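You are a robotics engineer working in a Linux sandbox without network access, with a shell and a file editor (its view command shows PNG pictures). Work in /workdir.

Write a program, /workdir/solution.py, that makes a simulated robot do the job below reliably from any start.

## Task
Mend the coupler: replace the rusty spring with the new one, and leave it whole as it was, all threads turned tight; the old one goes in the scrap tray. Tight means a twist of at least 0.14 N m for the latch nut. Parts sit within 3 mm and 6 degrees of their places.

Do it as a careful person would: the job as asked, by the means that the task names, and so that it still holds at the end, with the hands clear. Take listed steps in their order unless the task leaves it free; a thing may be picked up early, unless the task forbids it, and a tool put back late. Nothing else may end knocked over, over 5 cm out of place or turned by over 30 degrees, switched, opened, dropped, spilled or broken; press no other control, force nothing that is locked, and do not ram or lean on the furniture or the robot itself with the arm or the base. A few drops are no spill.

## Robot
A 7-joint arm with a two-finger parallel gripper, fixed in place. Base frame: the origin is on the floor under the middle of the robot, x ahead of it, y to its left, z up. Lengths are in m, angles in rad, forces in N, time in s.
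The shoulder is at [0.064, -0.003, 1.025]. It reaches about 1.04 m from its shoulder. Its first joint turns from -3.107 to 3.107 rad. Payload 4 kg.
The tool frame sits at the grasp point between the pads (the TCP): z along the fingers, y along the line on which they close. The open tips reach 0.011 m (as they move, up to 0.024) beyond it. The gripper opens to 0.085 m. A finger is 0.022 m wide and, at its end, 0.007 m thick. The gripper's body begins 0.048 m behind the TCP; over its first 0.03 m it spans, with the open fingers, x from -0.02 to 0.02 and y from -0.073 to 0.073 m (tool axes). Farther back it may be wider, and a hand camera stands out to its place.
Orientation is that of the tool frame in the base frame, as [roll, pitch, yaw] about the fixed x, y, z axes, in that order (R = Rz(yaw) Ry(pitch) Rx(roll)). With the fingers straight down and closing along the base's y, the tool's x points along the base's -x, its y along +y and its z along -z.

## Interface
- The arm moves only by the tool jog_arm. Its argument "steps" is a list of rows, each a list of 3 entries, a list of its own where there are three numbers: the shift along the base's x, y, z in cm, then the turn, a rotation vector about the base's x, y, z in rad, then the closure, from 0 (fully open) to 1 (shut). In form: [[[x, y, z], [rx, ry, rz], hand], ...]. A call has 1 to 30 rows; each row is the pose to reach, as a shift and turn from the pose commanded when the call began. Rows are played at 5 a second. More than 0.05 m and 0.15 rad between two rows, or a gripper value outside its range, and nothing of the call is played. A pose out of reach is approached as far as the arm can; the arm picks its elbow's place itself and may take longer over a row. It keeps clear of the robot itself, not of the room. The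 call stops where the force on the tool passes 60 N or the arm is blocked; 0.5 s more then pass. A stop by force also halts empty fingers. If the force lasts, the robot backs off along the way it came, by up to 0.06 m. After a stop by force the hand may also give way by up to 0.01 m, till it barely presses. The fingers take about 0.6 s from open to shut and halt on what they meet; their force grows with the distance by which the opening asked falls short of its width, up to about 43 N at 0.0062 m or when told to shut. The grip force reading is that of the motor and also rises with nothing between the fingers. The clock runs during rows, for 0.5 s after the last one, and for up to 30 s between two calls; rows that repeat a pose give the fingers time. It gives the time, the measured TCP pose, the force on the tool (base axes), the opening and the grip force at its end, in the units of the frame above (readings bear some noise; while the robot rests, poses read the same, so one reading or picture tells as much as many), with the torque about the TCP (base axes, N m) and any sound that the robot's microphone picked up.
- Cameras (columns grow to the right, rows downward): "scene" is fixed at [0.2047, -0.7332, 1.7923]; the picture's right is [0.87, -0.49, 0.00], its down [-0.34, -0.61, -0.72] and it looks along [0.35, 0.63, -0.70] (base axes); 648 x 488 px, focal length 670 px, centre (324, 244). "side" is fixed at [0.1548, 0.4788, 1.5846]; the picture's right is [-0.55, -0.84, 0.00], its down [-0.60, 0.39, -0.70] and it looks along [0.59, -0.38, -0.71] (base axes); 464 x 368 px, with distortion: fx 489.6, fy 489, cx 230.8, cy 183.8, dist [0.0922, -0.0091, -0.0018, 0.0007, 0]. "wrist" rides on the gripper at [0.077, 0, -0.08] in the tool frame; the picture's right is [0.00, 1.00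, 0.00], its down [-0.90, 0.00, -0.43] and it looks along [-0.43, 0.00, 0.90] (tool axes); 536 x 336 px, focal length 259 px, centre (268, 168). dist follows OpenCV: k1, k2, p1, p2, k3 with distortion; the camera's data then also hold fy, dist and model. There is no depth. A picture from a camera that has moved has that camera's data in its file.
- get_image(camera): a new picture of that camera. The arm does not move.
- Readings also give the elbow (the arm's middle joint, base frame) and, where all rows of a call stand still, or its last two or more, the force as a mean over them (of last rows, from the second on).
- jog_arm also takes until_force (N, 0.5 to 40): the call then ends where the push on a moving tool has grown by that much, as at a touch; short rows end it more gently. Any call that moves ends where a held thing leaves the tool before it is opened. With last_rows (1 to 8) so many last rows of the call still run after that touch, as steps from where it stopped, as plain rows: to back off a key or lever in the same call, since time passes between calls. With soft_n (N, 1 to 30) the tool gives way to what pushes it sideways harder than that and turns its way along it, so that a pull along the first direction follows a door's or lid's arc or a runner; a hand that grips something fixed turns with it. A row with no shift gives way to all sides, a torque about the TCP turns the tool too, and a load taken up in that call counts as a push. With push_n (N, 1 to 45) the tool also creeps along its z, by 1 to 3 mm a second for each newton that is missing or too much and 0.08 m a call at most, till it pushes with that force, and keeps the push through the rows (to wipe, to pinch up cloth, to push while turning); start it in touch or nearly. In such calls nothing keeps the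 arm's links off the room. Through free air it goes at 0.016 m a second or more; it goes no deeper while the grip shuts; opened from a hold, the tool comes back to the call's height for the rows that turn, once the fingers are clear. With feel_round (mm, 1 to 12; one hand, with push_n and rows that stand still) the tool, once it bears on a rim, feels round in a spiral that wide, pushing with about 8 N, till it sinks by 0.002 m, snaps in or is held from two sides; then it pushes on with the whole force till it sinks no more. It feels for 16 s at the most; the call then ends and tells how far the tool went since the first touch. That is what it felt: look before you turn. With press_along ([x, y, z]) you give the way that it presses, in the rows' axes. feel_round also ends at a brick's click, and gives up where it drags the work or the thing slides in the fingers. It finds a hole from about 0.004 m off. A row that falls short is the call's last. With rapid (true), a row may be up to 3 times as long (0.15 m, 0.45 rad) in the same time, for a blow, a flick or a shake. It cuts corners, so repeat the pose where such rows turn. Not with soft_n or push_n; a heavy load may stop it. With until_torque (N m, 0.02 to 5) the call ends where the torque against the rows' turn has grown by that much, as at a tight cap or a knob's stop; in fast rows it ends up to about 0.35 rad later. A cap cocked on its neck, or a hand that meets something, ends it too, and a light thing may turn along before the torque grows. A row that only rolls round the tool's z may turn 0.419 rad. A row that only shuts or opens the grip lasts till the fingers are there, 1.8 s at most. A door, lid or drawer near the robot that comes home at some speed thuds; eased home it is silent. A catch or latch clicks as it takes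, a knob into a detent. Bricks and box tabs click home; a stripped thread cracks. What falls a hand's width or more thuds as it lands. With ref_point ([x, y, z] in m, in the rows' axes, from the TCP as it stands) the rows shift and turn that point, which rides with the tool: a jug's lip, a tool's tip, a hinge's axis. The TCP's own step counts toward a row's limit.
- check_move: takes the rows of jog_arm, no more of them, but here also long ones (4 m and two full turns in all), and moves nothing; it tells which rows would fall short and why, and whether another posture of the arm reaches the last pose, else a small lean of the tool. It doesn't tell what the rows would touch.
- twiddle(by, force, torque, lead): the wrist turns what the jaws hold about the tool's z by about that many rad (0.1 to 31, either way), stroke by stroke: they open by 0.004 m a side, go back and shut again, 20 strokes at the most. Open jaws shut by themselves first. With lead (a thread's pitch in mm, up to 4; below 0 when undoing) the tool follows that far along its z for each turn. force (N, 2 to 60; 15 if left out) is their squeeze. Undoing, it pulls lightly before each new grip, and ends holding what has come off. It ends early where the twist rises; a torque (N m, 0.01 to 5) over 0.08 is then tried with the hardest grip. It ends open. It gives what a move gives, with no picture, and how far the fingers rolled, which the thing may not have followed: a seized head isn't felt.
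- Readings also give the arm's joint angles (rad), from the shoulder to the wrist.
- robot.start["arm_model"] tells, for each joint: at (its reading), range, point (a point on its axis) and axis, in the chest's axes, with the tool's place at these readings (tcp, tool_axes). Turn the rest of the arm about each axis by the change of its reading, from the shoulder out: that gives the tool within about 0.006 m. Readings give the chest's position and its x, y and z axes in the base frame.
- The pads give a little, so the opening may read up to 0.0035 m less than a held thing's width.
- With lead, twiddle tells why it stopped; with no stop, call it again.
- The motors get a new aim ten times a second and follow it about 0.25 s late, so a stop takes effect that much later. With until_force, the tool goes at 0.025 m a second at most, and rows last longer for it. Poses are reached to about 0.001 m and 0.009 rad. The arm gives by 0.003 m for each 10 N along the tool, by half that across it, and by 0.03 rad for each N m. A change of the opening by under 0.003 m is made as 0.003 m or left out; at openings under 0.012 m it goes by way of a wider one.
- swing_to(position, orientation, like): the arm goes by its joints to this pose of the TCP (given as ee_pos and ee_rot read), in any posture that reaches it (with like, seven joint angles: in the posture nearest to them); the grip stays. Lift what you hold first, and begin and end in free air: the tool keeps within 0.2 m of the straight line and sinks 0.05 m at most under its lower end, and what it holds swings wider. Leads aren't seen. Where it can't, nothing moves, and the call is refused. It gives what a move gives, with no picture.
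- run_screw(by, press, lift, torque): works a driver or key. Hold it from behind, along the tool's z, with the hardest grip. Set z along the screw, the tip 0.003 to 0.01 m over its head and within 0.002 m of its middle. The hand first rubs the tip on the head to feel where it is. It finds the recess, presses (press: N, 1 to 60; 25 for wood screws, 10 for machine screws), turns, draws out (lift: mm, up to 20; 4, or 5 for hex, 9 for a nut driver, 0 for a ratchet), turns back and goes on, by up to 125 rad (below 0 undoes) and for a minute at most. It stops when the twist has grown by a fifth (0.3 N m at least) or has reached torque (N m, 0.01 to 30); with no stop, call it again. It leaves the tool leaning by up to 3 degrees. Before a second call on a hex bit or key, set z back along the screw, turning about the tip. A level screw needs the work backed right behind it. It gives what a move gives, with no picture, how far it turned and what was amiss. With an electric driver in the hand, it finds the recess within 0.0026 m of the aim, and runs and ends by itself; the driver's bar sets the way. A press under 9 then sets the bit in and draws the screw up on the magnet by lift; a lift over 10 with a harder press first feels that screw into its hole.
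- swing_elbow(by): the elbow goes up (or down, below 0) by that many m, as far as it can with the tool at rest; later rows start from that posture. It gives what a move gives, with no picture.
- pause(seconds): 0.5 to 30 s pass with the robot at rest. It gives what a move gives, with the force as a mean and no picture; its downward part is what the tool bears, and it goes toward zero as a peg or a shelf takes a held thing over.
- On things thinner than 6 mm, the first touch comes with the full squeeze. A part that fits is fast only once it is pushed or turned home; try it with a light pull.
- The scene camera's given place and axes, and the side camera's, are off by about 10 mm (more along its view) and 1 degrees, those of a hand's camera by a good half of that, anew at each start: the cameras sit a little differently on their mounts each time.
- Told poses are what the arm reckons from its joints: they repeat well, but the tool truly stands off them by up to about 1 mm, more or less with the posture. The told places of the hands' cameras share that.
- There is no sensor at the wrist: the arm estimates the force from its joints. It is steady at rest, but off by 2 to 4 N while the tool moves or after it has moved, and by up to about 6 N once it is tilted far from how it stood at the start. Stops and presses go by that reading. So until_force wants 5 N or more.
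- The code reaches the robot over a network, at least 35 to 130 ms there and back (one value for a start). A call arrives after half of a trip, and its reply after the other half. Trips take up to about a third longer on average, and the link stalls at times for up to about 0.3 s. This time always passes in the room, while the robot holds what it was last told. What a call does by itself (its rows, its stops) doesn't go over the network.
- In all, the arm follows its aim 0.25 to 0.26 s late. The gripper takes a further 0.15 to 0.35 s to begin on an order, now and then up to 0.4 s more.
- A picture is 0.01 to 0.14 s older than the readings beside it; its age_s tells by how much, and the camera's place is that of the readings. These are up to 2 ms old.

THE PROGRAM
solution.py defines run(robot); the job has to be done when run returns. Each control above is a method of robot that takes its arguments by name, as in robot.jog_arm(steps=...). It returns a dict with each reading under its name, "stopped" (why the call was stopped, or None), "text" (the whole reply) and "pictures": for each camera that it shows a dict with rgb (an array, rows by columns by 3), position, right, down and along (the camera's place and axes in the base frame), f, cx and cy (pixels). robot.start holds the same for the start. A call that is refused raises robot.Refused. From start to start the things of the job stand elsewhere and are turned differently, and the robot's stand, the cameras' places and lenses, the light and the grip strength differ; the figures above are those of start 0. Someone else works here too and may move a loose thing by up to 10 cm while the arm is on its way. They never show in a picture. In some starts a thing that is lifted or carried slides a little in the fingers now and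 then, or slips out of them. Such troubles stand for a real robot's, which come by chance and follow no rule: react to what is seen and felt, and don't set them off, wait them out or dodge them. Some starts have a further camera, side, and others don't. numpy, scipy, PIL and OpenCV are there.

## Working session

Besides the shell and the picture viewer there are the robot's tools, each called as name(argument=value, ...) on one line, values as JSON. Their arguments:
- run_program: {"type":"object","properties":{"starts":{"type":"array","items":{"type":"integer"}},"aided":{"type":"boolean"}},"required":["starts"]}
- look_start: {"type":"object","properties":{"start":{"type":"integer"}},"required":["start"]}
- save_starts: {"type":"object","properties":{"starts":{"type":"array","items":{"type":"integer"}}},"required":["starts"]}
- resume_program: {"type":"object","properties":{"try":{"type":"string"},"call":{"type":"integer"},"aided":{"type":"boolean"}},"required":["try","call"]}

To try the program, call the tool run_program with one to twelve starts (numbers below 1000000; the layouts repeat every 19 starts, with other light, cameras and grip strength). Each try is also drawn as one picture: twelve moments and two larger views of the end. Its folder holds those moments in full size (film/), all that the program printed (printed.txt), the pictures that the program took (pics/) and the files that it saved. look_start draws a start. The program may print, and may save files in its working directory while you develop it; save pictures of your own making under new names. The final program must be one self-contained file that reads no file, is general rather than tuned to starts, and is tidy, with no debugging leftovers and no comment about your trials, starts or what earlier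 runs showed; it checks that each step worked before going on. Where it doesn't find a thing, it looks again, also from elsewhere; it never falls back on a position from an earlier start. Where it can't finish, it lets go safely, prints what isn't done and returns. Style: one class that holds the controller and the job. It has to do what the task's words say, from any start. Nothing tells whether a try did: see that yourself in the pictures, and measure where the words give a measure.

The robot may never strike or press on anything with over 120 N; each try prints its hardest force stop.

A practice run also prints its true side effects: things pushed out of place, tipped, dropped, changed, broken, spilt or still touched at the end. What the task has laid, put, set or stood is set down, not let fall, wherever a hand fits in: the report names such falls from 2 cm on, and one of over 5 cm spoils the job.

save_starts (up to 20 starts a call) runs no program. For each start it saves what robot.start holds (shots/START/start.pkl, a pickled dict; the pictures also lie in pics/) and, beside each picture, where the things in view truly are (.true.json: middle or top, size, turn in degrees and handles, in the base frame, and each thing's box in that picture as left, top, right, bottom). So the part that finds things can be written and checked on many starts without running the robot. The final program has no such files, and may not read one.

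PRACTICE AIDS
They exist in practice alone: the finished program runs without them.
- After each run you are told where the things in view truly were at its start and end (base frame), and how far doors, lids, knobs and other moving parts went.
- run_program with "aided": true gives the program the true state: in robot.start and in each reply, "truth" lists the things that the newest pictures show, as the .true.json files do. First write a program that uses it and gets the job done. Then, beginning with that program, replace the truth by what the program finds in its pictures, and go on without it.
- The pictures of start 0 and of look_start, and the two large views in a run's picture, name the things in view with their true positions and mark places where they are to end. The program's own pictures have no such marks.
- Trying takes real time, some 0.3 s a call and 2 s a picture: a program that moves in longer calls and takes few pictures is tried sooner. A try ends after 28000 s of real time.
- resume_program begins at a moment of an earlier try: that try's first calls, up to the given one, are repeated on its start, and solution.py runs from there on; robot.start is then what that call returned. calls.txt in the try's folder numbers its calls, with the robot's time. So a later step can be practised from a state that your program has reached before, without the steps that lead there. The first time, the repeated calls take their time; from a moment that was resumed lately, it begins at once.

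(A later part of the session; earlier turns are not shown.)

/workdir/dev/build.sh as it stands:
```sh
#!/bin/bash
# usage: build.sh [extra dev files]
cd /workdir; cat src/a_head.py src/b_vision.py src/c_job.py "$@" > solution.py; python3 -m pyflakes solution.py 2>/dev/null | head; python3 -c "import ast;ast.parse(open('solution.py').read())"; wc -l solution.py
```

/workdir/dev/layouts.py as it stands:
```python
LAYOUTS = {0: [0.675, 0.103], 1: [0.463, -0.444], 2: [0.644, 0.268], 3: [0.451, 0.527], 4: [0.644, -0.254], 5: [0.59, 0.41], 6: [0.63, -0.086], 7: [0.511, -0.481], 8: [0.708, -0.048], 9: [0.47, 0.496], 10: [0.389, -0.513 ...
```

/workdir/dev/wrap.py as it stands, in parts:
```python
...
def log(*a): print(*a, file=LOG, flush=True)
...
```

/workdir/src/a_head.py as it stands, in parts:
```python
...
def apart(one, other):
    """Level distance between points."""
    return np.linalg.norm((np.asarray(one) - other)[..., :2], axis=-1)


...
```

View /workdir/runs/031_start123/film.png

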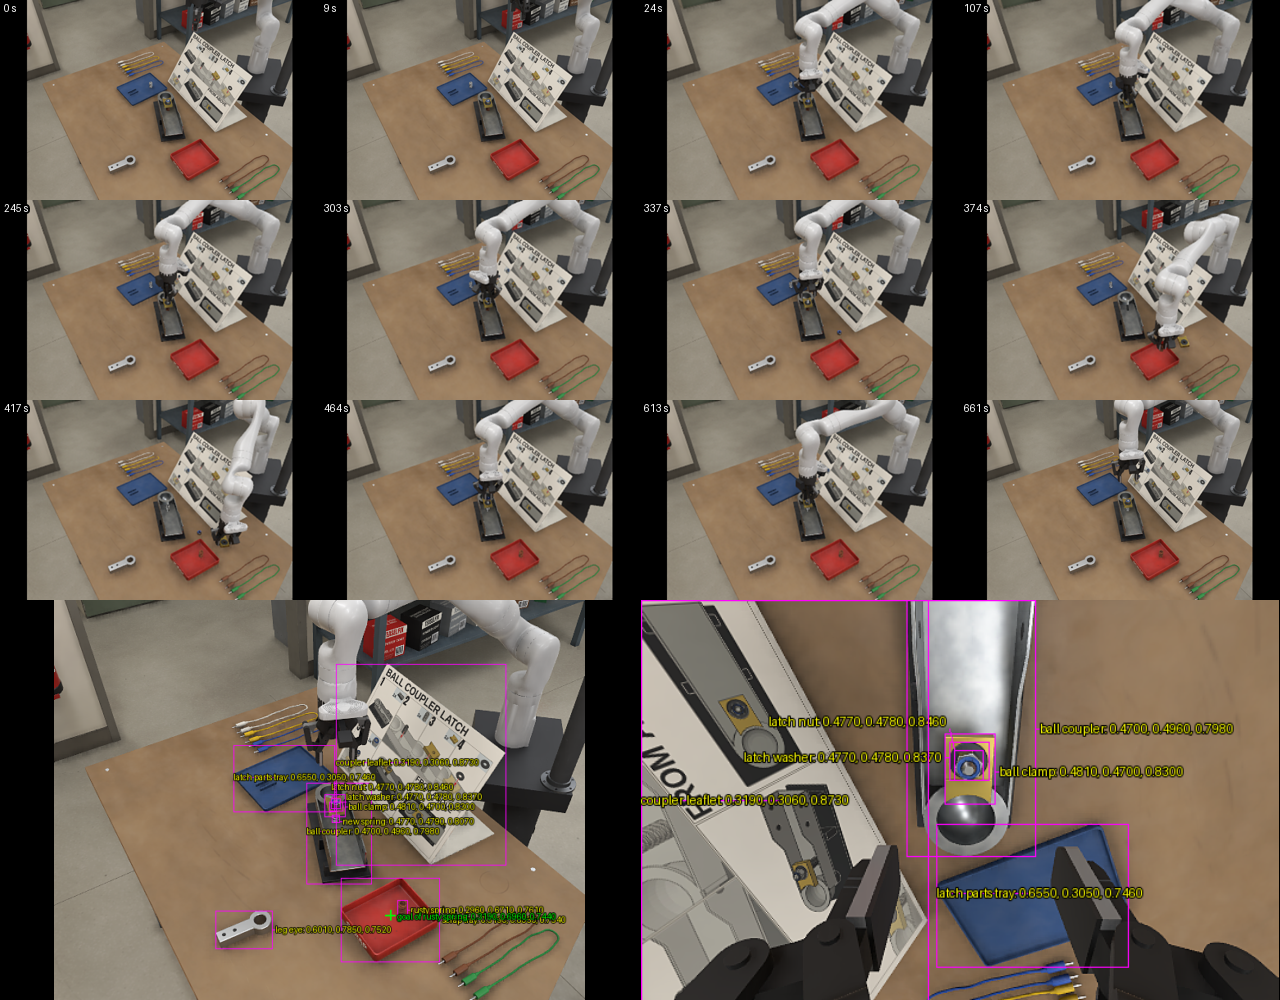

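```bash
cd /workdir && cp solution.py dev/final_031.py && cut -c1-170 runs/031_start123/calls.txt | sed -n '1,150p' | awk '{print}' | cut -c1-110 | head -160
```

```text
1 1.0 s jog_arm
2 9.0 s swing_to
3 9.2 s get_image
4 11.6 s jog_arm
5 11.7 s get_image
6 13.7 s jog_arm
7 13.9 s get_image
8 17.1 s jog_arm
9 17.2 s get_image
10 19.5 s jog_arm
11 19.6 s get_image
12 22.1 s jog_arm
13 23.7 s jog_arm
14 24.5 s jog_arm
15 26.6 s jog_arm
16 27.4 s jog_arm
17 30.7 s jog_arm
18 32.1 s jog_arm
19 32.2 s get_image
20 33.6 s jog_arm
21 35.5 s jog_arm
22 107.1 s twiddle
23 107.9 s jog_arm
24 177.3 s twiddle
25 178.1 s jog_arm
26 244.8 s twiddle
27 246.7 s jog_arm
28 247.9 s jog_arm
29 248.7 s jog_arm
30 249.9 s jog_arm
31 251.2 s jog_arm
32 252.2 s jog_arm
33 253.0 s jog_arm
34 254.2 s jog_arm
35 255.0 s jog_arm
36 258.6 s jog_arm
37 260.0 s jog_arm
38 260.1 s get_image
39 261.6 s jog_arm
40 263.5 s jog_arm
41 302.5 s twiddle
42 303.4 s jog_arm
43 319.9 s twiddle
44 320.8 s jog_arm
45 321.6 s jog_arm
46 322.6 s jog_arm
47 327.3 s jog_arm
48 329.1 s jog_arm
49 331.3 s jog_arm
50 332.5 s jog_arm
51 333.9 s jog_arm
52 335.5 s jog_arm
53 337.1 s jog_arm
54 339.7 s jog_arm
55 341.4 s jog_arm
56 343.8 s jog_arm
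57 345.0 s jog_arm
58 348.6 s jog_arm
59 350.5 s jog_arm
60 352.6 s jog_arm
61 353.6 s jog_arm
62 355.2 s jog_arm
63 356.4 s jog_arm
64 358.6 s jog_arm
65 361.8 s jog_arm
66 363.2 s jog_arm
67 367.3 s jog_arm
68 368.3 s jog_arm
69 371.2 s jog_arm
70 371.3 s get_image
71 373.9 s jog_arm
72 376.5 s jog_arm
73 378.7 s jog_arm
74 379.7 s jog_arm
75 380.9 s jog_arm
76 381.9 s jog_arm
77 382.0 s get_image
78 385.9 s jog_arm
79 386.0 s get_image
80 388.2 s jog_arm
81 389.6 s jog_arm
82 389.7 s get_image
83 391.7 s jog_arm
84 393.5 s jog_arm
85 395.2 s jog_arm
86 398.2 s jog_arm
87 399.0 s jog_arm
88 402.6 s jog_arm
89 406.4 s jog_arm
90 407.6 s jog_arm
91 408.6 s jog_arm
92 411.0 s jog_arm
93 411.1 s get_image
94 412.5 s jog_arm
95 413.9 s jog_arm
96 413.9 s get_image
97 415.5 s jog_arm
98 417.3 s jog_arm
99 418.7 s jog_arm
100 422.2 s jog_arm
101 423.1 s jog_arm
102 426.7 s jog_arm
103 428.5 s jog_arm
104 429.5 s jog_arm
105 431.3 s jog_arm
106 432.3 s jog_arm
107 433.5 s jog_arm
108 433.6 s get_image
109 435.5 s jog_arm
110 435.6 s get_image
111 439.7 s jog_arm
112 441.1 s jog_arm
113 441.2 s get_image
114 443.0 s jog_arm
115 445.6 s jog_arm
116 446.8 s jog_arm
117 449.6 s jog_arm
118 449.7 s get_image
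119 450.6 s jog_arm
120 452.6 s jog_arm
121 453.5 s jog_arm
122 454.5 s jog_arm
123 456.2 s jog_arm
124 457.2 s jog_arm
125 458.0 s jog_arm
126 459.6 s jog_arm
127 460.4 s jog_arm
128 461.4 s jog_arm
129 462.3 s jog_arm
130 464.0 s jog_arm
131 465.0 s jog_arm
132 465.9 s jog_arm
133 467.5 s jog_arm
134 468.7 s jog_arm
135 469.9 s jog_arm
136 470.8 s jog_arm
137 471.8 s jog_arm
138 473.0 s jog_arm
139 473.1 s get_image
140 474.4 s jog_arm
141 475.3 s jog_arm
142 539.9 s twiddle
143 540.7 s jog_arm
144 612.6 s twiddle
145 613.4 s jog_arm
146 652.6 s twiddle
147 657.3 s jog_arm
148 658.5 s jog_arm
149 658.6 s get_image
150 661.1 s jog_arm
```

```bash
cd /workdir && cat dev/plan.py dev/cyc.py dev/e7.py dev/wrap.py; cat dev/sm.sh dev/f.sh; ls dev
```

```text
UNTIL = 600
S, N = 'new spring', 'nut'
PLAN = {16: (['remove_nut', 'remove_clamp'], [(S, -48, 9, 0), (S, -60, 20, 0), (S, -78, -8, 0), (S, -60, -21, 0), (S, -80, 8, 0), (S, -52, -20, 0)]),
        17: (['remove_nut'], [(N, -68, -8, 1), (N, -57, 12, 0), (N, -76, 0, 0), (N, -60, -19, 0), (N, -62, 5, 0)]),
        18: (['remove_nut'], [(N, -50, 3, 1), (N, -74, -12, 0), (N, -44, 8, 0), (N, -56, -11, 0.5), (N, -66, 17, 0)]),
        1: (['remove_nut'], [(N, -4, 27, 0), (N, -20, -26, 0), (N, 8, -22, 1), (N, -30, 22, 0.5)])}
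# Random drops on the move, over repeated cycles of the job, for practising the recoveries.
class Cyc(Dev):
    rng = None; armed = None; budget = 0
    def persist(self, step, *a, **k):
        if self.rng is None and self.stud is not None: self.rng = np.random.default_rng(int(abs(self.stud[0, 3] * 1e6)) + SEED)
        self.budget = 1 if self.rng is not None and self.rng.random() < CHANCE.get(step.__name__, 0.5) else 0
        self.victim = self.rng.choice(['new spring', 'new spring', 'clamp']) if step.__name__ == 'assemble' else None
        return super().persist(step, *a, **k)
    def keep(self, part, hold):
        super().keep(part, hold); self.armed = None
        if self.budget and self.victim in (None, part):
            off = apart(self.tool[:3, 3], self.stud[:3, 3]) < 0.015
            self.armed = (off, self.rng.uniform(-20, 60) * MM if off else self.rng.uniform(30, 150) * MM)
    def jog(self, poses, **options):
        if self.held and self.armed and not options and len(poses) > 1:
            off, d = self.armed
            hits = [k for k, p in enumerate(poses) if (apart(p[:3, 3], self.stud[:3, 3]) > d) == off and p[2, 3] > self.travel_z() - 0.01]
            if hits:
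                k = hits[0]; self.armed = None; self.budget = 0
                log('!! INJECT', self.held, carry(np.linalg.inv(self.stud), poses[k][:3, 3]) * 1000)
                loose = 1 - (self.reading['gripper_width'] + 0.0015 + 0.001 * ('spring' in self.held)) / FULL_OPENING
                poses = (poses + [poses[-1]] * 3)[:k + 3]
                rows = [[(100 * (p[:3, 3] - self.aim[:3, 3])).tolist(), turn_between(self.aim, p).tolist(), 1.0 if i < k - 1 else loose] for i, p in enumerate(poses)]
                stop = self.note(self.robot.jog_arm(steps=rows)); self.aim = self.tool if stop else poses[-1]
                self.opening = 0.0; super().jog([self.aim])
                if self.held: raise InterruptedError('injection without a drop')
        return super().jog(poses, **options)
    def fasten_nut(self): self.assemble(('new spring', 'clamp', 'washer', 'nut'))
    def spring_off(self):
        self.trace()
        if self.on_stud('new spring'): self.take_from_stud('new spring'); self.put_aside()
    def run(self):
        try:
            for step in (self.find_coupler, self.remove_nut, self.remove_clamp, self.scrap_old_spring, self.assemble, self.fasten_nut): self.persist(step)
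            for step in itertools.cycle((self.remove_nut, self.remove_clamp, self.spring_off, self.assemble, self.fasten_nut)):
                if self.reading['time_s'] > UNTIL: break
                self.persist(step)
            print('cycles done')
        except self.troubles as e: log(traceback.format_exc()[-600:]); print('FAILED', e)
    def note(self, reading):
        if reading['time_s'] > UNTIL + 120: raise SystemError('time')
        return super().note(reading)
def run(robot):
    with contextlib.redirect_stdout(io.StringIO()) as out:
        try: Cyc(robot).run()
        except SystemError: print('time')
        except Exception: log(traceback.format_exc()); print('CRASH', traceback.format_exc()[-300:])
    log(out.getvalue()); print(out.getvalue().replace('Trying again, since the ', '').replace(' slipped out of the fingers.', ' slip').replace('\n', '; '))
# Parts dropped again and again at given places, to practise getting them out.
class Pit(Dev):
    def drop(self, part, x, y, spin):
        self.take(part)
        log('!! INJECT', part, x, y, spin)
        tool = tool_pose(at(carry(self.stud, [x * MM, y * MM, 0]), self.travel_z()), yaw_of(self.stud) + spin)
        self.travel(within_reach(tool)); self.move(within_reach(raised(tool, self.stud[2, 3] + 0.025 + 0.02 * ('spring' in part))))
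        self.robot.jog_arm(steps=[[[0, 0, 0], [0, 0, 0], 1 - (self.reading['gripper_width'] + 0.003) / FULL_OPENING]])
        self.opening = 0.0
        try: self.jog([self.aim])
        except InterruptedError: self.let_go()
    def run(self):
        self.persist(self.find_coupler)
        layout = min(LAYOUTS, key=lambda k: apart(LAYOUTS[k] + [0], self.T['ball coupler']['centre'])); log('   layout', layout)
        steps, drops = PLAN[layout]
        for s in steps: self.persist(getattr(self, s))
        for d in drops:
            if self.reading['time_s'] > UNTIL: break
            try:
                self.persist(functools.wraps(self.drop)(lambda: self.drop(*d))); self.persist(self.gather, 3); print('ok', d)
            except self.troubles as e:
                print('FAILED', d, e); log('FAILED', d, e); self.let_go(); break
    def note(self, reading):
        if reading['time_s'] > UNTIL + 100: raise SystemError('time')
        return super().note(reading)
def run(robot):
    try: Pit(robot).run()
    except SystemError: print('time')
    except Exception: log(traceback.format_exc()); print('CRASH', traceback.format_exc()[-300:])


import pickle, json, inspect as _inspect, traceback, io, sys
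np.set_printoptions(precision=1, suppress=True, linewidth=220)
LOG = open('log.txt', 'w')
def log(*a): print(*a, file=LOG, flush=True)
NAMES = {'nut': 'latch nut', 'clamp': 'ball clamp', 'washer': 'latch washer', 'old spring': 'rusty spring', 'new spring': 'new spring'}
def callers():
    skip = {'note', 'jog', 'move', 'look', 'picture', 'callers', 'run', 'persist', '<module>', 'travel', 'look_at', 'survey', '<genexpr>', '<listcomp>'}
    return [f.function for f in _inspect.stack(0) if f.filename == __file__ and f.function not in skip] if '__file__' in globals() else [f.function for f in _inspect.stack(0)[:9] if f.function not in skip]
class Dev(CouplerRepair):
    n = 0; T = None; held = None
    def truth(self, rep):
        if self.T is None: self.T = {}
        for t in rep.get('truth') or []:
            o = self.T.get(t['name']); self.T[t['name']] = t
            c = t.get('centre', t.get('top'))
            if o and c is not None and 'plug' not in t['name'] and t['name'] != NAMES.get(self.held) and np.linalg.norm(np.subtract(c, o.get('centre', o.get('top')))) > 0.004:
                log('      moved', t['name'], o.get('centre', o.get('top')), '->', c, t.get('yaw'), t.get('tilt'))
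    def note(self, reading):
        stop = super().note(reading); self.truth(reading)
        snd = [l for l in reading['text'].split('\n') if 'sound' in l.lower() or 'hear' in l.lower()]
        a, l = azimuth_and_lean(self.tool)
        log('%6.1f' % reading['time_s'], '<'.join(callers()[:2]), self.tool[:3, 3] * 1000, 'az %.0f lean %.0f' % (math.degrees(a), math.degrees(np.linalg.norm(l))), 'F', reading['force'], 'w %.1f/%.1fN' % (reading['gripper_width'] * 1000, reading['finger_force']), 'q %.1f %.1f %.1f %.1f' % tuple(reading['joint angles'][k] for k in (2, 4, 5, 6)), reading.get('fingers rolled', ''), stop[:50], *snd, *self.in_tool(reading))
        return stop
    def in_tool(self, rep):
        t = self.held and {x['name']: x for x in rep.get('truth') or []}.get(NAMES[self.held])
        return ['IN', carry(np.linalg.inv(self.tool), t['centre']) * 1000, t['tilt']] if t else []
    def picture(self, camera):
        rep = self.robot.get_image(camera=camera); self.truth(rep); self.rep = rep
        return rep['pictures'][camera]
    def look(self):
        v = super().look(); p = dict(self.rep['pictures']['wrist'])
        p.update(told=v.told, ee_pos=v.tool[:3, 3], ee_rot=Rotation.from_matrix(v.tool[:3, :3]).as_euler('xyz'), w=v.opening, truth=self.rep.get('truth'), gains=self.gains, mount=self.mount, held=self.held, hold=self.hold, stud=self.stud, bench_z=self.bench_z)
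        name = '%03d_%s' % (self.n, (callers() or ['x'])[0]); self.n += 1
        pickle.dump(p, open(name + '.pkl', 'wb'))
        t = self.held and {x['name']: x for x in self.rep.get('truth') or []}.get(NAMES[self.held])
        if t: log('      pic', name, self.held, 'true in tool', carry(np.linalg.inv(v.tool), t['centre']) * 1000, 'yaw %.0f tilt' % math.degrees(wrap(math.radians(t['yaw']) - azimuth_and_lean(v.tool)[0])), t['tilt'], 'hold', carry(self.hold, UP * PARTS[self.held].height / 2) * 1000)
        else: log('      pic', name)
        return v
    def persist(self, step, *a, **k):
        log('==', step.__name__)
        r = super().persist(step, *a, **k)
        if step.__name__ == 'find_coupler':
            log('   stud', self.stud[:3, 3] * 1000, math.degrees(yaw_of(self.stud)), 'mount', self.mount * 1000, 'true', self.T.get('latch nut'))
            pickle.dump(dict(chart=self.chart, stud=self.stud, tray=self.tray, places=self.places, bench_z=self.bench_z, mount=self.mount, gains=self.gains, camera_in_tool=self.camera_in_tool), open('state.pk', 'wb'))
        return r
    def sight(self, view, part):
        r = super().sight(view, part); t = self.T.get(NAMES[part])
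        log('      sight', part, *['%.2f %s up%.0f' % (s, carry(np.linalg.inv(self.stud), middle(part, p)) * 1000, p[2, 2]) for s, p in r[:3]], 'true', t and (carry(np.linalg.inv(self.stud), t['centre']) * 1000, t['tilt']))
        return r
    def settle(self, part, pose):
        log('      settle', part, carry(np.linalg.inv(self.stud), pose[:3, 3]) * 1000, 'yaw %.1f' % math.degrees(wrap(yaw_of(pose) - yaw_of(self.stud)))); super().settle(part, pose)
    def seek_clamp(self):
        r = super().seek_clamp(); t = self.T.get('ball clamp')
        if r is not None and t: log('      clamp err', (carry(r, CLAMP_MIDDLE) - t['centre']) * 1000, 'tilt %.0f/%d yaw %.0f/%.0f' % (math.degrees(math.acos(min(r[2, 2], 1))), t['tilt'], math.degrees(yaw_of(r)), t['yaw']))
        return r
    def look_closely(self, part, pose):
        r = super().look_closely(part, pose); t = self.T.get(NAMES[part])
        log('      close', part, r is not None and (carry(r, [-.0095 * (part == 'clamp'), 0, PARTS[part].height / 2]) - (t['centre'] if t else 0)) * 1000); return r
    def plan_grip(self, part, pose):
        g = super().plan_grip(part, pose)
        log('      plan', g is not None and 'az %.0f tilt %.2f side %.0f room %.1f' % (math.degrees(wrap(azimuth_and_lean(g)[0] - yaw_of(self.stud))), tilt_of(g), (middle(part, pose) - g[:3, 3]) @ g[:3, 0] * 1000, self.gap(g, opening_for(part, pose, g)) * 1000)); return g
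    def put_on_stud(self):
        part = self.held; super().put_on_stud()
        if part == 'new spring':
            v = self.look(); s = self.seated(part); log('      springscore', match(v, cues(v, part, np.ones_like(v.hidden), pixels_per_metre(v, s[:3, 3]))[0], part, [s], 2 * MM)[1])
    def let_go(self):
        log('!!', sys.exc_info()[1]); super().let_go()


def run(robot):
    try: Dev(robot).run()
    except Exception: log(traceback.format_exc()); raise


def resumed(robot, src):
    j = Dev(robot); st = pickle.load(open('/workdir/runs/%s/state.pk' % src, 'rb')); j.__dict__.update(st)
    if 'camera_in_tool' not in st:
        import glob
        V = []
        for f in sorted(glob.glob('/workdir/runs/%s/*_measure_stud.pkl' % src))[-2:]:
            p = pickle.load(open(f, 'rb')); v = make_view(p, p['gains']); v.tool = frame(p['ee_pos'], Rotation.from_euler('xyz', p['ee_rot']).as_matrix())
        j.camera_in_tool = np.linalg.inv(v.tool) @ v.pose
    j.opening = 0.0 if robot.start['finger_force'] > 5 else robot.start['gripper_width']
    return j
def guarded(f):
    def run(robot):
        try: f(robot)
        except Exception: log(traceback.format_exc()); print(traceback.format_exc()[-300:])
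    return run
def study(j, name, tag=''):
    """Pictures of a part from several sides, placed by the truth."""
    j.grip(FULL_OPENING); j.rise(); j.overview(j.stud[:3, 3], 0.05); log('   truth', j.T[name])
    c = np.array(j.T[name]['centre'])
    for k, z in ((0, .05), (1, .04), (-1, .04)):
        j.travel(within_reach(tool_pose(at(c, j.stud[2, 3] + z), yaw_of(j.stud) + k * math.pi / 2)), settle=True); j.look()
    log('   truth', j.T[name], carry(np.linalg.inv(j.stud), j.T[name]['centre']) * 1000)
#!/bin/bash
# short log: sm.sh run from to
awk -v a=$2 -v b=$3 '/^ *[0-9]+\.[0-9] /{t=$1+0} t>=a && t<=b' /workdir/runs/$1/log.txt | grep -v "pic \|rise<\|grip<\|moved latch washer" | sed -E 's/ q [-0-9. ]{15,20}/ /; s/ +/ /g; s/stopped in row/st/; s/the force on the tool changed by/F/; s/array//' | cut -c1-${W:-160}
#!/bin/bash
W=${W:-130} /workdir/dev/sm.sh $1 $2 $3 | grep -v "look_at\|seek<\|overview<\|scoop<take\|let_go\|drop<\|<drop\|close\|<put_aside\|<set_down\|drag<take\|drag<scoop" | sed -E 's/(sight [a-z ]+[0-9.]+ \[[^]]*\] up-?[0-9]).*true/\1 true/' | awk '/sight/{if(s++>1) next} !/sight/{s=0} {print}'
base.py
build.sh
cases.pkl
cs.py
cyc.py
drops.pk
drops.py
e1.py
e2.py
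e3.py
e4.py
e5.py
e6.py
e7.py
ed.py
ev.py
f.sh
final_031.py
inj.py
layouts.py
lg.sh
lib.py
mock.py
mont.py
mounts.pkl
plan.py
slides.py
sm.sh
t1.py
t10.py
t11.py
t12.py
t13.py
t14.py
t15.py
t16.py
t17.py
t18.py
t19.py
t2.py
t20.py
t21.py
t22.py
t23.py
t24.py
t25.py
t26.py
t27.py
t28.py
t29.py
t3.py
t30.py
t31.py
t32.py
t33.py
t34.py
t35.py
t36.py
t37.py
t38.py
t39.py
t4.py
t5.py
t6.py
t7.py
t8.py
t9.py
wrap.py
x1.py
x2.py
x3.py
x4.py
```

```bash
cd /workdir && cat > dev/plan.py <<'E'
UNTIL = 800; SEED = 3
CHANCE = {'remove_nut': 0.8, 'remove_clamp': 0.6, 'scrap_old_spring': 0.7, 'assemble': 0.9, 'fasten_nut': 0.7, 'spring_off': 0.5}
S, N = 'new spring', 'nut'
PLAN = {1: (['remove_nut'], [(N, -4, 27, 0), (N, -20, -26, 0), (N, 8, -22, 1), (N, -30, 22, 0.5), (N, 20, 22, 0.3), (N, -10, 14, 0)])}
E
cat > dev/e8.py <<'E'
def run(robot):
    T = {t['name']: t for t in robot.start['truth']}
    layout = min(LAYOUTS, key=lambda k: apart(LAYOUTS[k] + [0], T['ball coupler']['centre'])) if 'ball coupler' in T else -1
    with contextlib.redirect_stdout(io.StringIO()) as out:
        try: (Pit if layout in PLAN else Cyc)(robot).run()
        except SystemError: print('time')
        except Exception: log(traceback.format_exc()); print('CRASH', traceback.format_exc()[-300:])
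    log(out.getvalue()); print(out.getvalue().replace('Trying again, since the ', '').replace(' slipped out of the fingers.', ' slip').replace('\n', '; '))
E
cat dev/layouts.py | cut -c1-600; dev/build.sh dev/wrap.py dev/layouts.py dev/plan.py dev/e7.py dev/cyc.py dev/e8.py
```

```text
LAYOUTS = {0: [0.675, 0.103], 1: [0.463, -0.444], 2: [0.644, 0.268], 3: [0.451, 0.527], 4: [0.644, -0.254], 5: [0.59, 0.41], 6: [0.63, -0.086], 7: [0.511, -0.481], 8: [0.708, -0.048], 9: [0.47, 0.496], 10: [0.389, -0.513], 11: [0.659, -0.038], 12: [0.421, -0.533], 13: [0.638, 0.255], 14: [0.667, 0.051], 15: [0.417, -0.57], 16: [0.677, 0.045], 17: [0.648, 0.151], 18: [0.675, 0.273]}
1955 solution.py
```

run_program(starts=[20,25,28,31], aided=true)

```text
start 20: the program ran to its end; ended at 903 s after 362 calls; force stops 0; side effects: none; picture: runs/032_start20/film.png
truly, at the start (base frame, m): ball coupler middle [0.463, -0.444, 0.798], turned 40.0 degrees; new spring middle [0.258, -0.568, 0.761], turned 43.0 degrees; ball clamp middle [0.44, -0.463, 0.83], turned 40.0 degrees; latch washer middle [0.447, -0.457, 0.837], turned 40.0 degrees; latch nut middle [0.447, -0.457, 0.846], turned 40.0 degrees; rusty spring middle [0.447, -0.457, 0.807], turned 40.0 degrees; scrap top [0.674, -0.282, 0.744], turned 53.0 degrees; coupler leaflet middle [0.275, -0.281, 0.873], turned 47.0 degrees
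truly, at the end (base frame, m): ball coupler middle [0.463, -0.444, 0.798], turned 40.0 degrees; new spring middle [0.258, -0.568, 0.761], turned 43.0 degrees; ball clamp middle [0.44, -0.463, 0.83], turned 40.0 degrees; latch washer middle [0.448, -0.456, 0.838], turned 40.0 degrees; latch nut middle [0.277, -0.469, 0.75], turned -135.0 degrees; rusty spring middle [0.448, -0.457, 0.807], turned 40.0 degrees; scrap top [0.674, -0.282, 0.744], turned 53.0 degrees; coupler leaflet middle [0.275, -0.281, 0.873], turned 47.0 degrees; latch parts tray middle [0.274, -0.615, 0.746], turned 43.0 degrees
ok ('nut', -4, 27, 0); ok ('nut', -20, -26, 0); ok ('nut', 8, -22, 1); ok ('nut', -30, 22, 0.5); fingers met something on the way to the nut.; fingers met something on the way to the nut.; fingers met something on the way to the nut.; time;

start 25: the program ran to its end; ended at 815 s after 385 calls; force stops 0; side effects: none; picture: runs/032_start25/film.png
truly, at the start (base frame, m): ball coupler middle [0.63, -0.086, 0.798], turned 73.0 degrees; new spring middle [0.597, -0.325, 0.761], turned 86.0 degrees; ball clamp middle [0.622, -0.114, 0.83], turned 73.0 degrees; latch washer middle [0.624, -0.105, 0.837], turned 73.0 degrees; latch nut middle [0.624, -0.105, 0.846], turned 73.0 degrees; rusty spring middle [0.624, -0.105, 0.807], turned 73.0 degrees; scrap top [0.675, 0.173, 0.744], turned 92.0 degrees; coupler leaflet middle [0.401, -0.075, 0.873], turned 89.0 degrees; latch parts tray middle [0.641, -0.348, 0.746], turned 86.0 degrees
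truly, at the end (base frame, m): ball coupler middle [0.63, -0.086, 0.798], turned 73.0 degrees; new spring middle [0.544, 0.042, 0.757], turned 85.0 degrees; ball clamp middle [0.757, -0.18, 0.748], turned 20.0 degrees; latch washer middle [0.745, -0.165, 0.742], turned 139.0 degrees; latch nut middle [0.812, -0.203, 0.747], turned -21.0 degrees; rusty spring middle [0.675, 0.172, 0.761], turned -18.0 degrees; scrap top [0.675, 0.173, 0.744], turned 92.0 degrees; latch parts tray middle [0.641, -0.348, 0.746], turned 86.0 degrees; leg eye middle [0.93, 0.03, 0.752], turned 85.0 degrees; blue bullet plug middle [0.623, -0.484, 0.746], turned -90.0 degrees; scrap tray middle [0.675, 0.173, 0.754], turned 92.0 degrees; blue bullet plug middle [0.623, -0.516, 0.746], turned -90.0 degrees; coupler leaflet middle [0.401, -0.075, 0.873], turned 89.0 degrees; yellow bullet plug middle [0.623, -0.539, 0.746], turned -90.0 degrees; yellow bullet plug middle [0.623, -0.571, 0.746], turned -90.0 degrees; blue test lead middle [0.496, -0.5, 0.742]
nut slip; clamp slip; old spring slip; nut slip; nut slip; clamp slip; clamp slip; washer has left its place on the clamp.; FAILED the clamp could not be got at;

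start 28: the program ran to its end; ended at 903 s after 540 calls; force stops 0; side effects: none; picture: runs/032_start28/film.png
truly, at the start (base frame, m): ball coupler middle [0.47, 0.496, 0.798], turned 112.0 degrees; new spring middle [0.61, 0.284, 0.761], turned 138.0 degrees; ball clamp middle [0.481, 0.469, 0.83], turned 112.0 degrees; latch washer middle [0.477, 0.478, 0.837], turned 112.0 degrees; latch nut middle [0.477, 0.478, 0.846], turned 112.0 degrees; rusty spring middle [0.477, 0.478, 0.807], turned 112.0 degrees; scrap top [0.319, 0.696, 0.744], turned 134.0 degrees; blue test lead middle [0.669, 0.103, 0.742]; yellow test lead middle [0.708, 0.065, 0.742]; white test lead middle [0.747, 0.026, 0.742]; coupler leaflet middle [0.319, 0.306, 0.873], turned 132.0 degrees; blue bullet plug middle [0.747, 0.204, 0.746], turned -45.0 degrees
truly, at the end (base frame, m): ball coupler middle [0.47, 0.496, 0.798], turned 112.0 degrees; new spring middle [0.61, 0.284, 0.761], turned 138.0 degrees; ball clamp middle [0.325, 0.53, 0.767], turned 21.0 degrees; latch washer middle [0.449, 0.524, 0.791], turned -162.0 degrees; latch nut middle [0.367, 0.629, 0.75], turned 113.0 degrees; rusty spring middle [0.339, 0.678, 0.761], turned 112.0 degrees; scrap top [0.319, 0.696, 0.744], turned 134.0 degrees; scrap tray middle [0.319, 0.696, 0.754], turned 134.0 degrees; coupler leaflet middle [0.319, 0.306, 0.873], turned 132.0 degrees; brown bullet plug middle [0.194, 0.758, 0.746], turned -45.0 degrees; brown test lead middle [0.093, 0.68, 0.742]; brown bullet plug middle [0.171, 0.781, 0.746], turned -45.0 degrees; green bullet plug middle [0.155, 0.797, 0.746], turned -45.0 degrees; green test lead middle [0.054, 0.719, 0.742]; green bullet plug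 middle [0.132, 0.819, 0.746], turned -45.0 degrees; leg eye middle [0.601, 0.785, 0.752], turned 130.0 degrees
nut slip; clamp slip; clamp slip; FAILED the fallen parts could not be gathered;

start 31: the program ran to its end; ended at 589 s after 293 calls; force stops 0; side effects: none; picture: runs/032_start31/film.png
truly, at the start (base frame, m): ball coupler middle [0.421, -0.533, 0.798], turned 29.0 degrees; new spring middle [0.197, -0.657, 0.761], turned 45.0 degrees; ball clamp middle [0.396, -0.547, 0.83], turned 29.0 degrees; latch washer middle [0.404, -0.542, 0.837], turned 29.0 degrees; latch nut middle [0.404, -0.542, 0.846], turned 29.0 degrees; rusty spring middle [0.404, -0.542, 0.807], turned 29.0 degrees; scrap top [0.582, -0.339, 0.744], turned 41.0 degrees; coupler leaflet middle [0.203, -0.374, 0.873], turned 45.0 degrees
truly, at the end (base frame, m): ball coupler middle [0.421, -0.533, 0.798], turned 29.0 degrees; new spring middle [0.197, -0.657, 0.761], turned 45.0 degrees; ball clamp middle [0.324, -0.448, 0.746], turned -16.0 degrees; latch washer middle [0.344, -0.579, 0.801], turned 30.0 degrees; latch nut middle [0.411, -0.506, 0.8], turned 28.0 degrees; rusty spring middle [0.581, -0.341, 0.761], turned 29.0 degrees; scrap top [0.582, -0.339, 0.744], turned 41.0 degrees; coupler leaflet middle [0.203, -0.374, 0.873], turned 45.0 degrees; latch parts tray middle [0.215, -0.703, 0.746], turned 45.0 degrees; scrap tray middle [0.582, -0.339, 0.754], turned 41.0 degrees; blue bullet plug middle [0.098, -0.783, 0.746], turned -135.0 degrees; blue test lead middle [-0.003, -0.704, 0.742]; leg eye middle [0.679, -0.637, 0.752], turned 40.0 degrees; brown bullet plug middle [0.652, -0.229, 0.746], turned -135.0 degrees; blue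 bullet plug middle [0.076, -0.805, 0.746], turned -135.0 degrees; brown test lead middle [0.574, -0.128, 0.742]
nut slip; clamp slip; washer has left its place on the clamp.; FAILED the washer was not found;
```

```bash
cd /workdir; for r in 25 28 31; do echo "=== $r"; grep -n "INJECT\|^!!\|^==\|FAILED\|LookupError" runs/032_start$r/log.txt | cut -c1-140; done
```

```text
=== 25
2:== find_coupler
21:== remove_nut
39:!! INJECT nut [-0.4  0.8 32.7]
42:!! the nut slipped out of the fingers
78:== remove_clamp
85:!! INJECT clamp [-0.1 -0.  34.7]
89:!! the clamp slipped out of the fingers
111:== scrap_old_spring
118:!! INJECT old spring [74.4  8.3 57. ]
121:!! the old spring slipped out of the fingers
179:== assemble
237:== fasten_nut
251:!! INJECT nut [ -16.8 -122.3   40.1]
254:!! the nut slipped out of the fingers
290:== remove_nut
315:!! INJECT nut [ -6.9 -47.4  40.1]
318:!! the nut slipped out of the fingers
330:== remove_clamp
339:!! INJECT clamp [  4.6 -30.1  40.5]
343:!! the clamp slipped out of the fingers
359:== spring_off
371:== assemble
391:!! INJECT clamp [ -37.5 -120.5   40. ]
394:!! the clamp slipped out of the fingers
409:!! the washer has left its place on the clamp
572:    raise LookupError(f"the {part} could not be got at")
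573:LookupError: the clamp could not be got at
583:FAILED the clamp could not be got at
=== 28
2:== find_coupler
21:== remove_nut
40:!! INJECT nut [17.4 17.3 40.1]
43:!! the nut slipped out of the fingers
71:== remove_clamp
80:!! INJECT clamp [23.5 23.9 40.4]
84:!! the clamp slipped out of the fingers
100:== scrap_old_spring
119:!! INJECT clamp [-4.2 17.7 65.3]
123:!! the clamp slipped out of the fingers
417:== assemble
702:    raise LookupError("the fallen parts could not be gathered")
703:LookupError: the fallen parts could not be gathered
708:FAILED the fallen parts could not be gathered
=== 31
2:== find_coupler
21:== remove_nut
42:!! INJECT nut [31.1 44.4 40. ]
45:!! the nut slipped out of the fingers
61:== remove_clamp
68:!! INJECT clamp [ 0.  -0.  34.9]
72:!! the clamp slipped out of the fingers
100:== scrap_old_spring
111:!! the washer has left its place on the clamp
322:== assemble
425:    raise LookupError(f"the {part} was not found")
426:LookupError: the washer was not found
431:FAILED the washer was not found
```

```bash
cd /workdir && sed -n '391,470p' runs/032_start25/log.txt | grep -v "rise<\|grip<\|look_at\|seek<" | sed -E 's/ q [-0-9. ]{15,20}/ /; s/ +/ /g' | cut -c1-150
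```

```text
!! INJECT clamp [ -37.5 -120.5 40. ]
 690.6 set_down<put_aside [ 730.8 -172.1 896.3] az 142 lean 10 F [1.0, -0.1, 0.6] w 54.2/0.1N IN [-27.9 -15.7 147.4] 174
 691.9 set_down<put_aside [ 730.8 -172. 896.1] az 142 lean 10 F [1.1, -0.1, 0.5] w 0.0/22.6N IN [-28. -15.8 147.1] 174
!! the clamp slipped out of the fingers
 699.2 seek_clamp<seek_clamp [ 726.7 -189.4 895.9] az 73 lean 0 F [-1.6, 1.1, -0.5] w 59.8/0.0N 
 pic 049_seek_clamp
 701.9 seek_clamp<seek_clamp [ 716.9 -149.8 897.3] az 73 lean 0 F [1.6, 0.5, -1.0] w 85.1/0.1N 
 pic 050_seek_clamp
 703.3 seek_clamp<seek_clamp [ 803.3 -176. 895.9] az 74 lean 12 F [0.8, -0.4, -0.7] w 84.7/0.0N 
 pic 051_seek_clamp
 704.5 seek_clamp<seek_clamp [ 746.9 -206.1 897.2] az 73 lean 4 F [0.7, 0.9, 0.9] w 84.7/0.0N 
 pic 052_seek_clamp
 settle clamp [ -28.1 -157.1 -117. ] yaw -53.0
!! the washer has left its place on the clamp
 pic 054_seek
 sight washer 0.45 [ -27.4 -156.7 -103.5] up1 0.42 [-20.2 -1. -65.5] up1 0.36 [-45.5 -8.4 -55. ] up1 true (array([ -22.3, -132.4, -114.6]), 180)
 pic 055_seek
 sight washer 0.35 [ -22.4 -136.3 -115.5] up1 0.28 [-13.6 -16.9 -65.5] up1 0.28 [-15.6 -17.4 -65.5] up1 true (array([ -22.3, -132.4, -114.6]), 180)
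 pic 056_seek
 sight washer 0.51 [-55.8 -5.6 -55. ] up1 0.43 [-58.2 -5.4 -55. ] up1 0.40 [ -26.9 -157.4 -103.5] up1 true (array([ -22.3, -132.4, -114.6]), 180)
 pic 057_seek
 sight washer 0.39 [-438.8 85.2 -115.5] up1 0.29 [ -95.7 39.4 -104.5] up1 0.27 [ -96.8 -39.6 -104.5] up1 true (array([ -22.3, -132.4, -114.6]), 180)
 pic 058_seek
 sight washer 0.46 [-58.6 -7. -55. ] up1 0.46 [-58.7 -7.3 -55. ] up1 0.46 [-59. -6.1 -55. ] up1 true (array([ -22.3, -132.4, -114.6]), 180)
 pic 059_seek
 sight washer 0.42 [-68.3 -13.6 -55. ] up1 0.42 [-68.3 -12.9 -55. ] up1 0.37 [ -90.5 42.2 -104.5] up1 true (array([ -22.3, -132.4, -114.6]), 180)
 pic 060_seek
 sight washer 0.30 [ -32.5 -128.2 -115.5] up1 0.29 [ -7.5 10.8 -65.5] up1 0.27 [-13.6 -19.2 -65.5] up1 true (array([ -22.3, -132.4, -114.6]), 180)
 pic 061_seek
 sight washer 0.46 [-66.7 -1.2 -55. ] up1 0.44 [-66.8 1.3 -55. ] up1 0.31 [ 106.7 143. -115.5] up1 true (array([ -22.3, -132.4, -114.6]), 180)
 pic 062_seek
 sight washer 0.57 [-65.3 -1.2 -55. ] up1 0.46 [ -27.8 -156.9 -103.5] up1 0.28 [-17.7 -9.8 -65.5] up1 true (array([ -22.3, -132.4, -114.6]), 180)
 729.9 overview<seek [ 525.9 -87.2 1089.8] az -11 lean 25 F [2.6, 0.2, 2.0] w 85.1/0.0N 
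 pic 063_overview
 sight washer 0.60 [ -28.2 -159.2 -103.5] up1 0.36 [ 322.7 114.1 -111.5] up1 0.29 [ 364.8 -18.1 -111.5] up1 true (array([ -22.3, -132.4, -114.6]), 180
 731.9 overview<seek [ 480.8 -246.8 1089.6] az -31 lean 25 F [1.8, 1.4, 0.4] w 84.7/0.0N 
 pic 064_overview
 sight washer 0.53 [ -28.7 -157.7 -103.5] up1 0.31 [ -95.8 -41.3 -104.5] up1 0.30 [ 203. 79.9 -115.5] up1 true (array([ -22.3, -132.4, -114.6]), 180)
 734.7 overview<seek [ 583.1 72.6 1089.1] az 8 lean 25 F [2.9, 0.3, 1.1] w 84.7/0.0N 
 pic 065_overview
 sight washer 0.57 [ -29. -159.7 -103.5] up1 0.30 [ 311.8 111. -111.5] up1 0.28 [ -18.8 -156.9 -103.5] up1 true (array([ -22.3, -132.4, -114.6]), 180)
 settle washer [ -28.2 -159.2 -105. ] yaw 16.7
 pic 066_seek
 sight washer 0.46 [ -27.6 -157.1 -103.5] up1 0.42 [-20.2 -1. -65.5] up1 0.38 [-56.3 -2.5 -55. ] up1 true (array([ -22.3, -132.4, -114.6]), 180)
 pic 067_seek
 sight washer 0.30 [-21.5 -18.2 -65.5] up1 0.30 [-21.5 -18.6 -65.5] up1 0.29 [-14.4 16.6 -65.5] up1 true (array([ -22.3, -132.4, -114.6]), 180)
 pic 068_seek
 sight washer 0.47 [-56.2 6.2 -55. ] up1 0.44 [ -26.7 -157.8 -103.5] up1 0.43 [ -26.7 -157.7 -103.5] up1 true (array([ -22.3, -132.4, -114.6]), 180)
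 pic 069_seek
 sight washer 0.45 [-439.1 84.4 -115.5] up1 0.31 [ -96.9 -39.1 -104.5] up1 0.28 [ -96.4 39. -104.5] up1 true (array([ -22.3, -132.4, -114.6]), 180)
 pic 070_seek
 sight washer 0.47 [-59.2 -6.8 -55. ] up1 0.46 [-59.2 -6.5 -55. ] up1 0.44 [-58.7 -6.2 -55. ] up1 true (array([ -22.3, -132.4, -114.6]), 180)
 pic 071_seek
 sight washer 0.45 [-66.6 -3.4 -55. ] up1 0.39 [-66.6 -12.6 -55. ] up1 0.37 [-22. 9.5 -65.5] up1 true (array([ -22.3, -132.4, -114.6]), 180)
```

```bash
cd /workdir && sed -n '61,135p' runs/032_start31/log.txt | grep -v "rise<\|grip<\|look_at\|seek<" | sed -E 's/ q [-0-9. ]{15,20}/ /; s/ +/ /g' | cut -c1-150
```

```text
== remove_clamp
 287.3 pick<take_from_stud [ 404.2 -541.7 895. ] az 29 lean 0 F [-2.7, 0.6, 1.1] w 50.4/0.0N 
 289.9 pick<take_from_stud [ 404.3 -542.4 847.5] az 29 lean 0 F [-0.5, -0.3, 1.6] w 50.4/0.0N 
 moved latch washer [0.403, -0.542, 0.838] -> [0.403, -0.543, 0.871] 29.0 0
 294.1 lift_off<take_from_stud [ 404. -542.5 880.6] az 29 lean 0 F [-2.5, -0.6, -0.8] w 38.0/41.6N IN [-10. -0.4 17.6] 0
!! INJECT clamp [ 0. -0. 34.9]
 moved latch washer [0.403, -0.543, 0.871] -> [0.344, -0.579, 0.801] 30.0 0
 296.0 lift_off<take_from_stud [ 404.1 -542.8 896.9] az 29 lean 0 F [-2.6, 2.6, 0.6] w 39.6/0.0N IN [-10.4 0.1 43.9] 21
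 297.4 lift_off<take_from_stud [ 404.1 -542.8 896.8] az 29 lean 0 F [-2.5, 2.5, 0.7] w 0.0/34.0N IN [-10.3 0.1 43.8] 21
!! the clamp slipped out of the fingers
 302.4 seek_clamp<seek_clamp [ 387. -552.4 896.5] az 29 lean 0 F [-0.9, 0.4, 1.5] w 60.4/0.2N 
 pic 010_seek_clamp
 305.0 seek_clamp<seek_clamp [ 350.7 -520.2 896.7] az 29 lean 0 F [-1.0, -0.1, 0.0] w 85.3/0.1N 
 pic 011_seek_clamp
 306.6 seek_clamp<seek_clamp [ 393.5 -599.1 896.7] az 29 lean 0 F [-1.4, 1.8, 1.1] w 85.3/0.1N 
 pic 012_seek_clamp
 308.0 seek_clamp<seek_clamp [ 332.2 -581.4 897.1] az 29 lean 0 F [-1.3, -1.5, 0.6] w 85.3/0.1N 
 pic 013_seek_clamp
 clamp err [1.3 0.9 2. ] tilt 25/21 yaw 31/31
 settle clamp [ 1.7 0.1 -3.1] yaw 2.5
 311.2 pick<take_from_stud [ 402.7 -543.2 910.7] az 31 lean 0 F [-1.6, 0.2, 0.3] w 50.4/0.1N 
 313.8 pick<take_from_stud [ 403.7 -542.8 861.8] az 31 lean 0 F [-2.7, 0.7, 1.6] w 50.4/0.1N 
 318.1 lift_off<take_from_stud [ 403.4 -542.9 881. ] az 31 lean 0 F [-0.8, 0.3, -2.5] w 38.0/41.2N IN [-9.8 0. 9. ] 20
 319.1 lift_off<take_from_stud [ 403.6 -543. 897. ] az 31 lean 0 F [-1.1, -0.7, -2.8] w 38.0/41.7N IN [-9.9 -0.2 9. ] 20
 322.5 set_down<put_aside [ 408.7 -397.8 803. ] az 29 lean 3 F [-1.0, 0.6, 0.0] w 38.0/41.5N IN [-10.6 -0.1 9.5] 18
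 324.3 set_down<put_aside [ 408.8 -398.3 776.9] az 29 lean 3 F [-3.3, 1.0, 2.7] w 38.0/41.4N IN [-10.4 -0.6 9.4] 18
 326.6 feel_down<set_down [ 408.4 -398.6 763.4] az 29 lean 3 F [-1.7, 1.6, 1.6] w 38.0/41.7N stopped in row 8: the force on the tool changed by IN [-9
 moved ball clamp [0.399, -0.403, 0.755] -> [0.4, -0.403, 0.746] 28.0 0
== scrap_old_spring
 330.3 seek_clamp<seek_clamp [ 391.2 -408. 896.9] az 29 lean 0 F [0.3, 3.0, 0.2] w 50.4/0.0N 
 pic 014_seek_clamp
 332.9 seek_clamp<seek_clamp [ 394.9 -354.8 896.5] az 29 lean 0 F [-0.6, 0.0, 1.3] w 85.3/0.1N 
 pic 015_seek_clamp
 334.4 seek_clamp<seek_clamp [ 438.7 -433.1 896. ] az 29 lean 0 F [-1.3, 2.1, 2.9] w 85.3/0.0N 
 pic 016_seek_clamp
 335.8 seek_clamp<seek_clamp [ 377.6 -415.5 897.1] az 29 lean 0 F [-1.9, 0.2, 0.8] w 85.3/0.1N 
 pic 017_seek_clamp
 settle clamp [ 72.6 123.7 -117. ] yaw -0.5
!! the washer has left its place on the clamp
 pic 019_seek
 sight washer 0.40 [ 73.8 123.4 -103.5] up1 0.31 [ 126. 39.2 -104.5] up1 0.29 [ 131.7 41.7 -104.5] up1 true (array([-70.6, -3.1, -55.7]), 0)
 pic 020_seek
 sight washer 0.60 [-71.9 -3.7 -55. ] up1 0.45 [-71.9 -1.5 -55. ] up1 0.37 [ 73.6 122.4 -103.5] up1 true (array([-70.6, -3.1, -55.7]), 0)
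 pic 021_seek
 sight washer 0.51 [-72.1 -3.4 -55. ] up1 0.33 [-66.4 5.6 -55. ] up1 0.32 [-56. -5.9 -55. ] up1 true (array([-70.6, -3.1, -55.7]), 0)
 pic 022_seek
 sight washer 0.31 [ -96.6 -39.7 -104.5] up1 0.28 [ -98.1 39.5 -104.5] up1 0.12 [-258.4 80.9 -115.5] up1 true (array([-70.6, -3.1, -55.7]), 0)
 pic 023_seek
 sight washer 0.55 [-70.9 -4.4 -55. ] up1 0.31 [-60.7 -4.9 -55. ] up1 0.28 [ -6.9 12.1 -65.5] up1 true (array([-70.6, -3.1, -55.7]), 0)
 pic 024_seek
 sight washer 0.45 [ 74.3 123.2 -103.5] up1 0.36 [-69.9 -5.6 -55. ] up1 0.31 [-17. 17.2 -65.5] up1 true (array([-70.6, -3.1, -55.7]), 0)
 pic 025_seek
```

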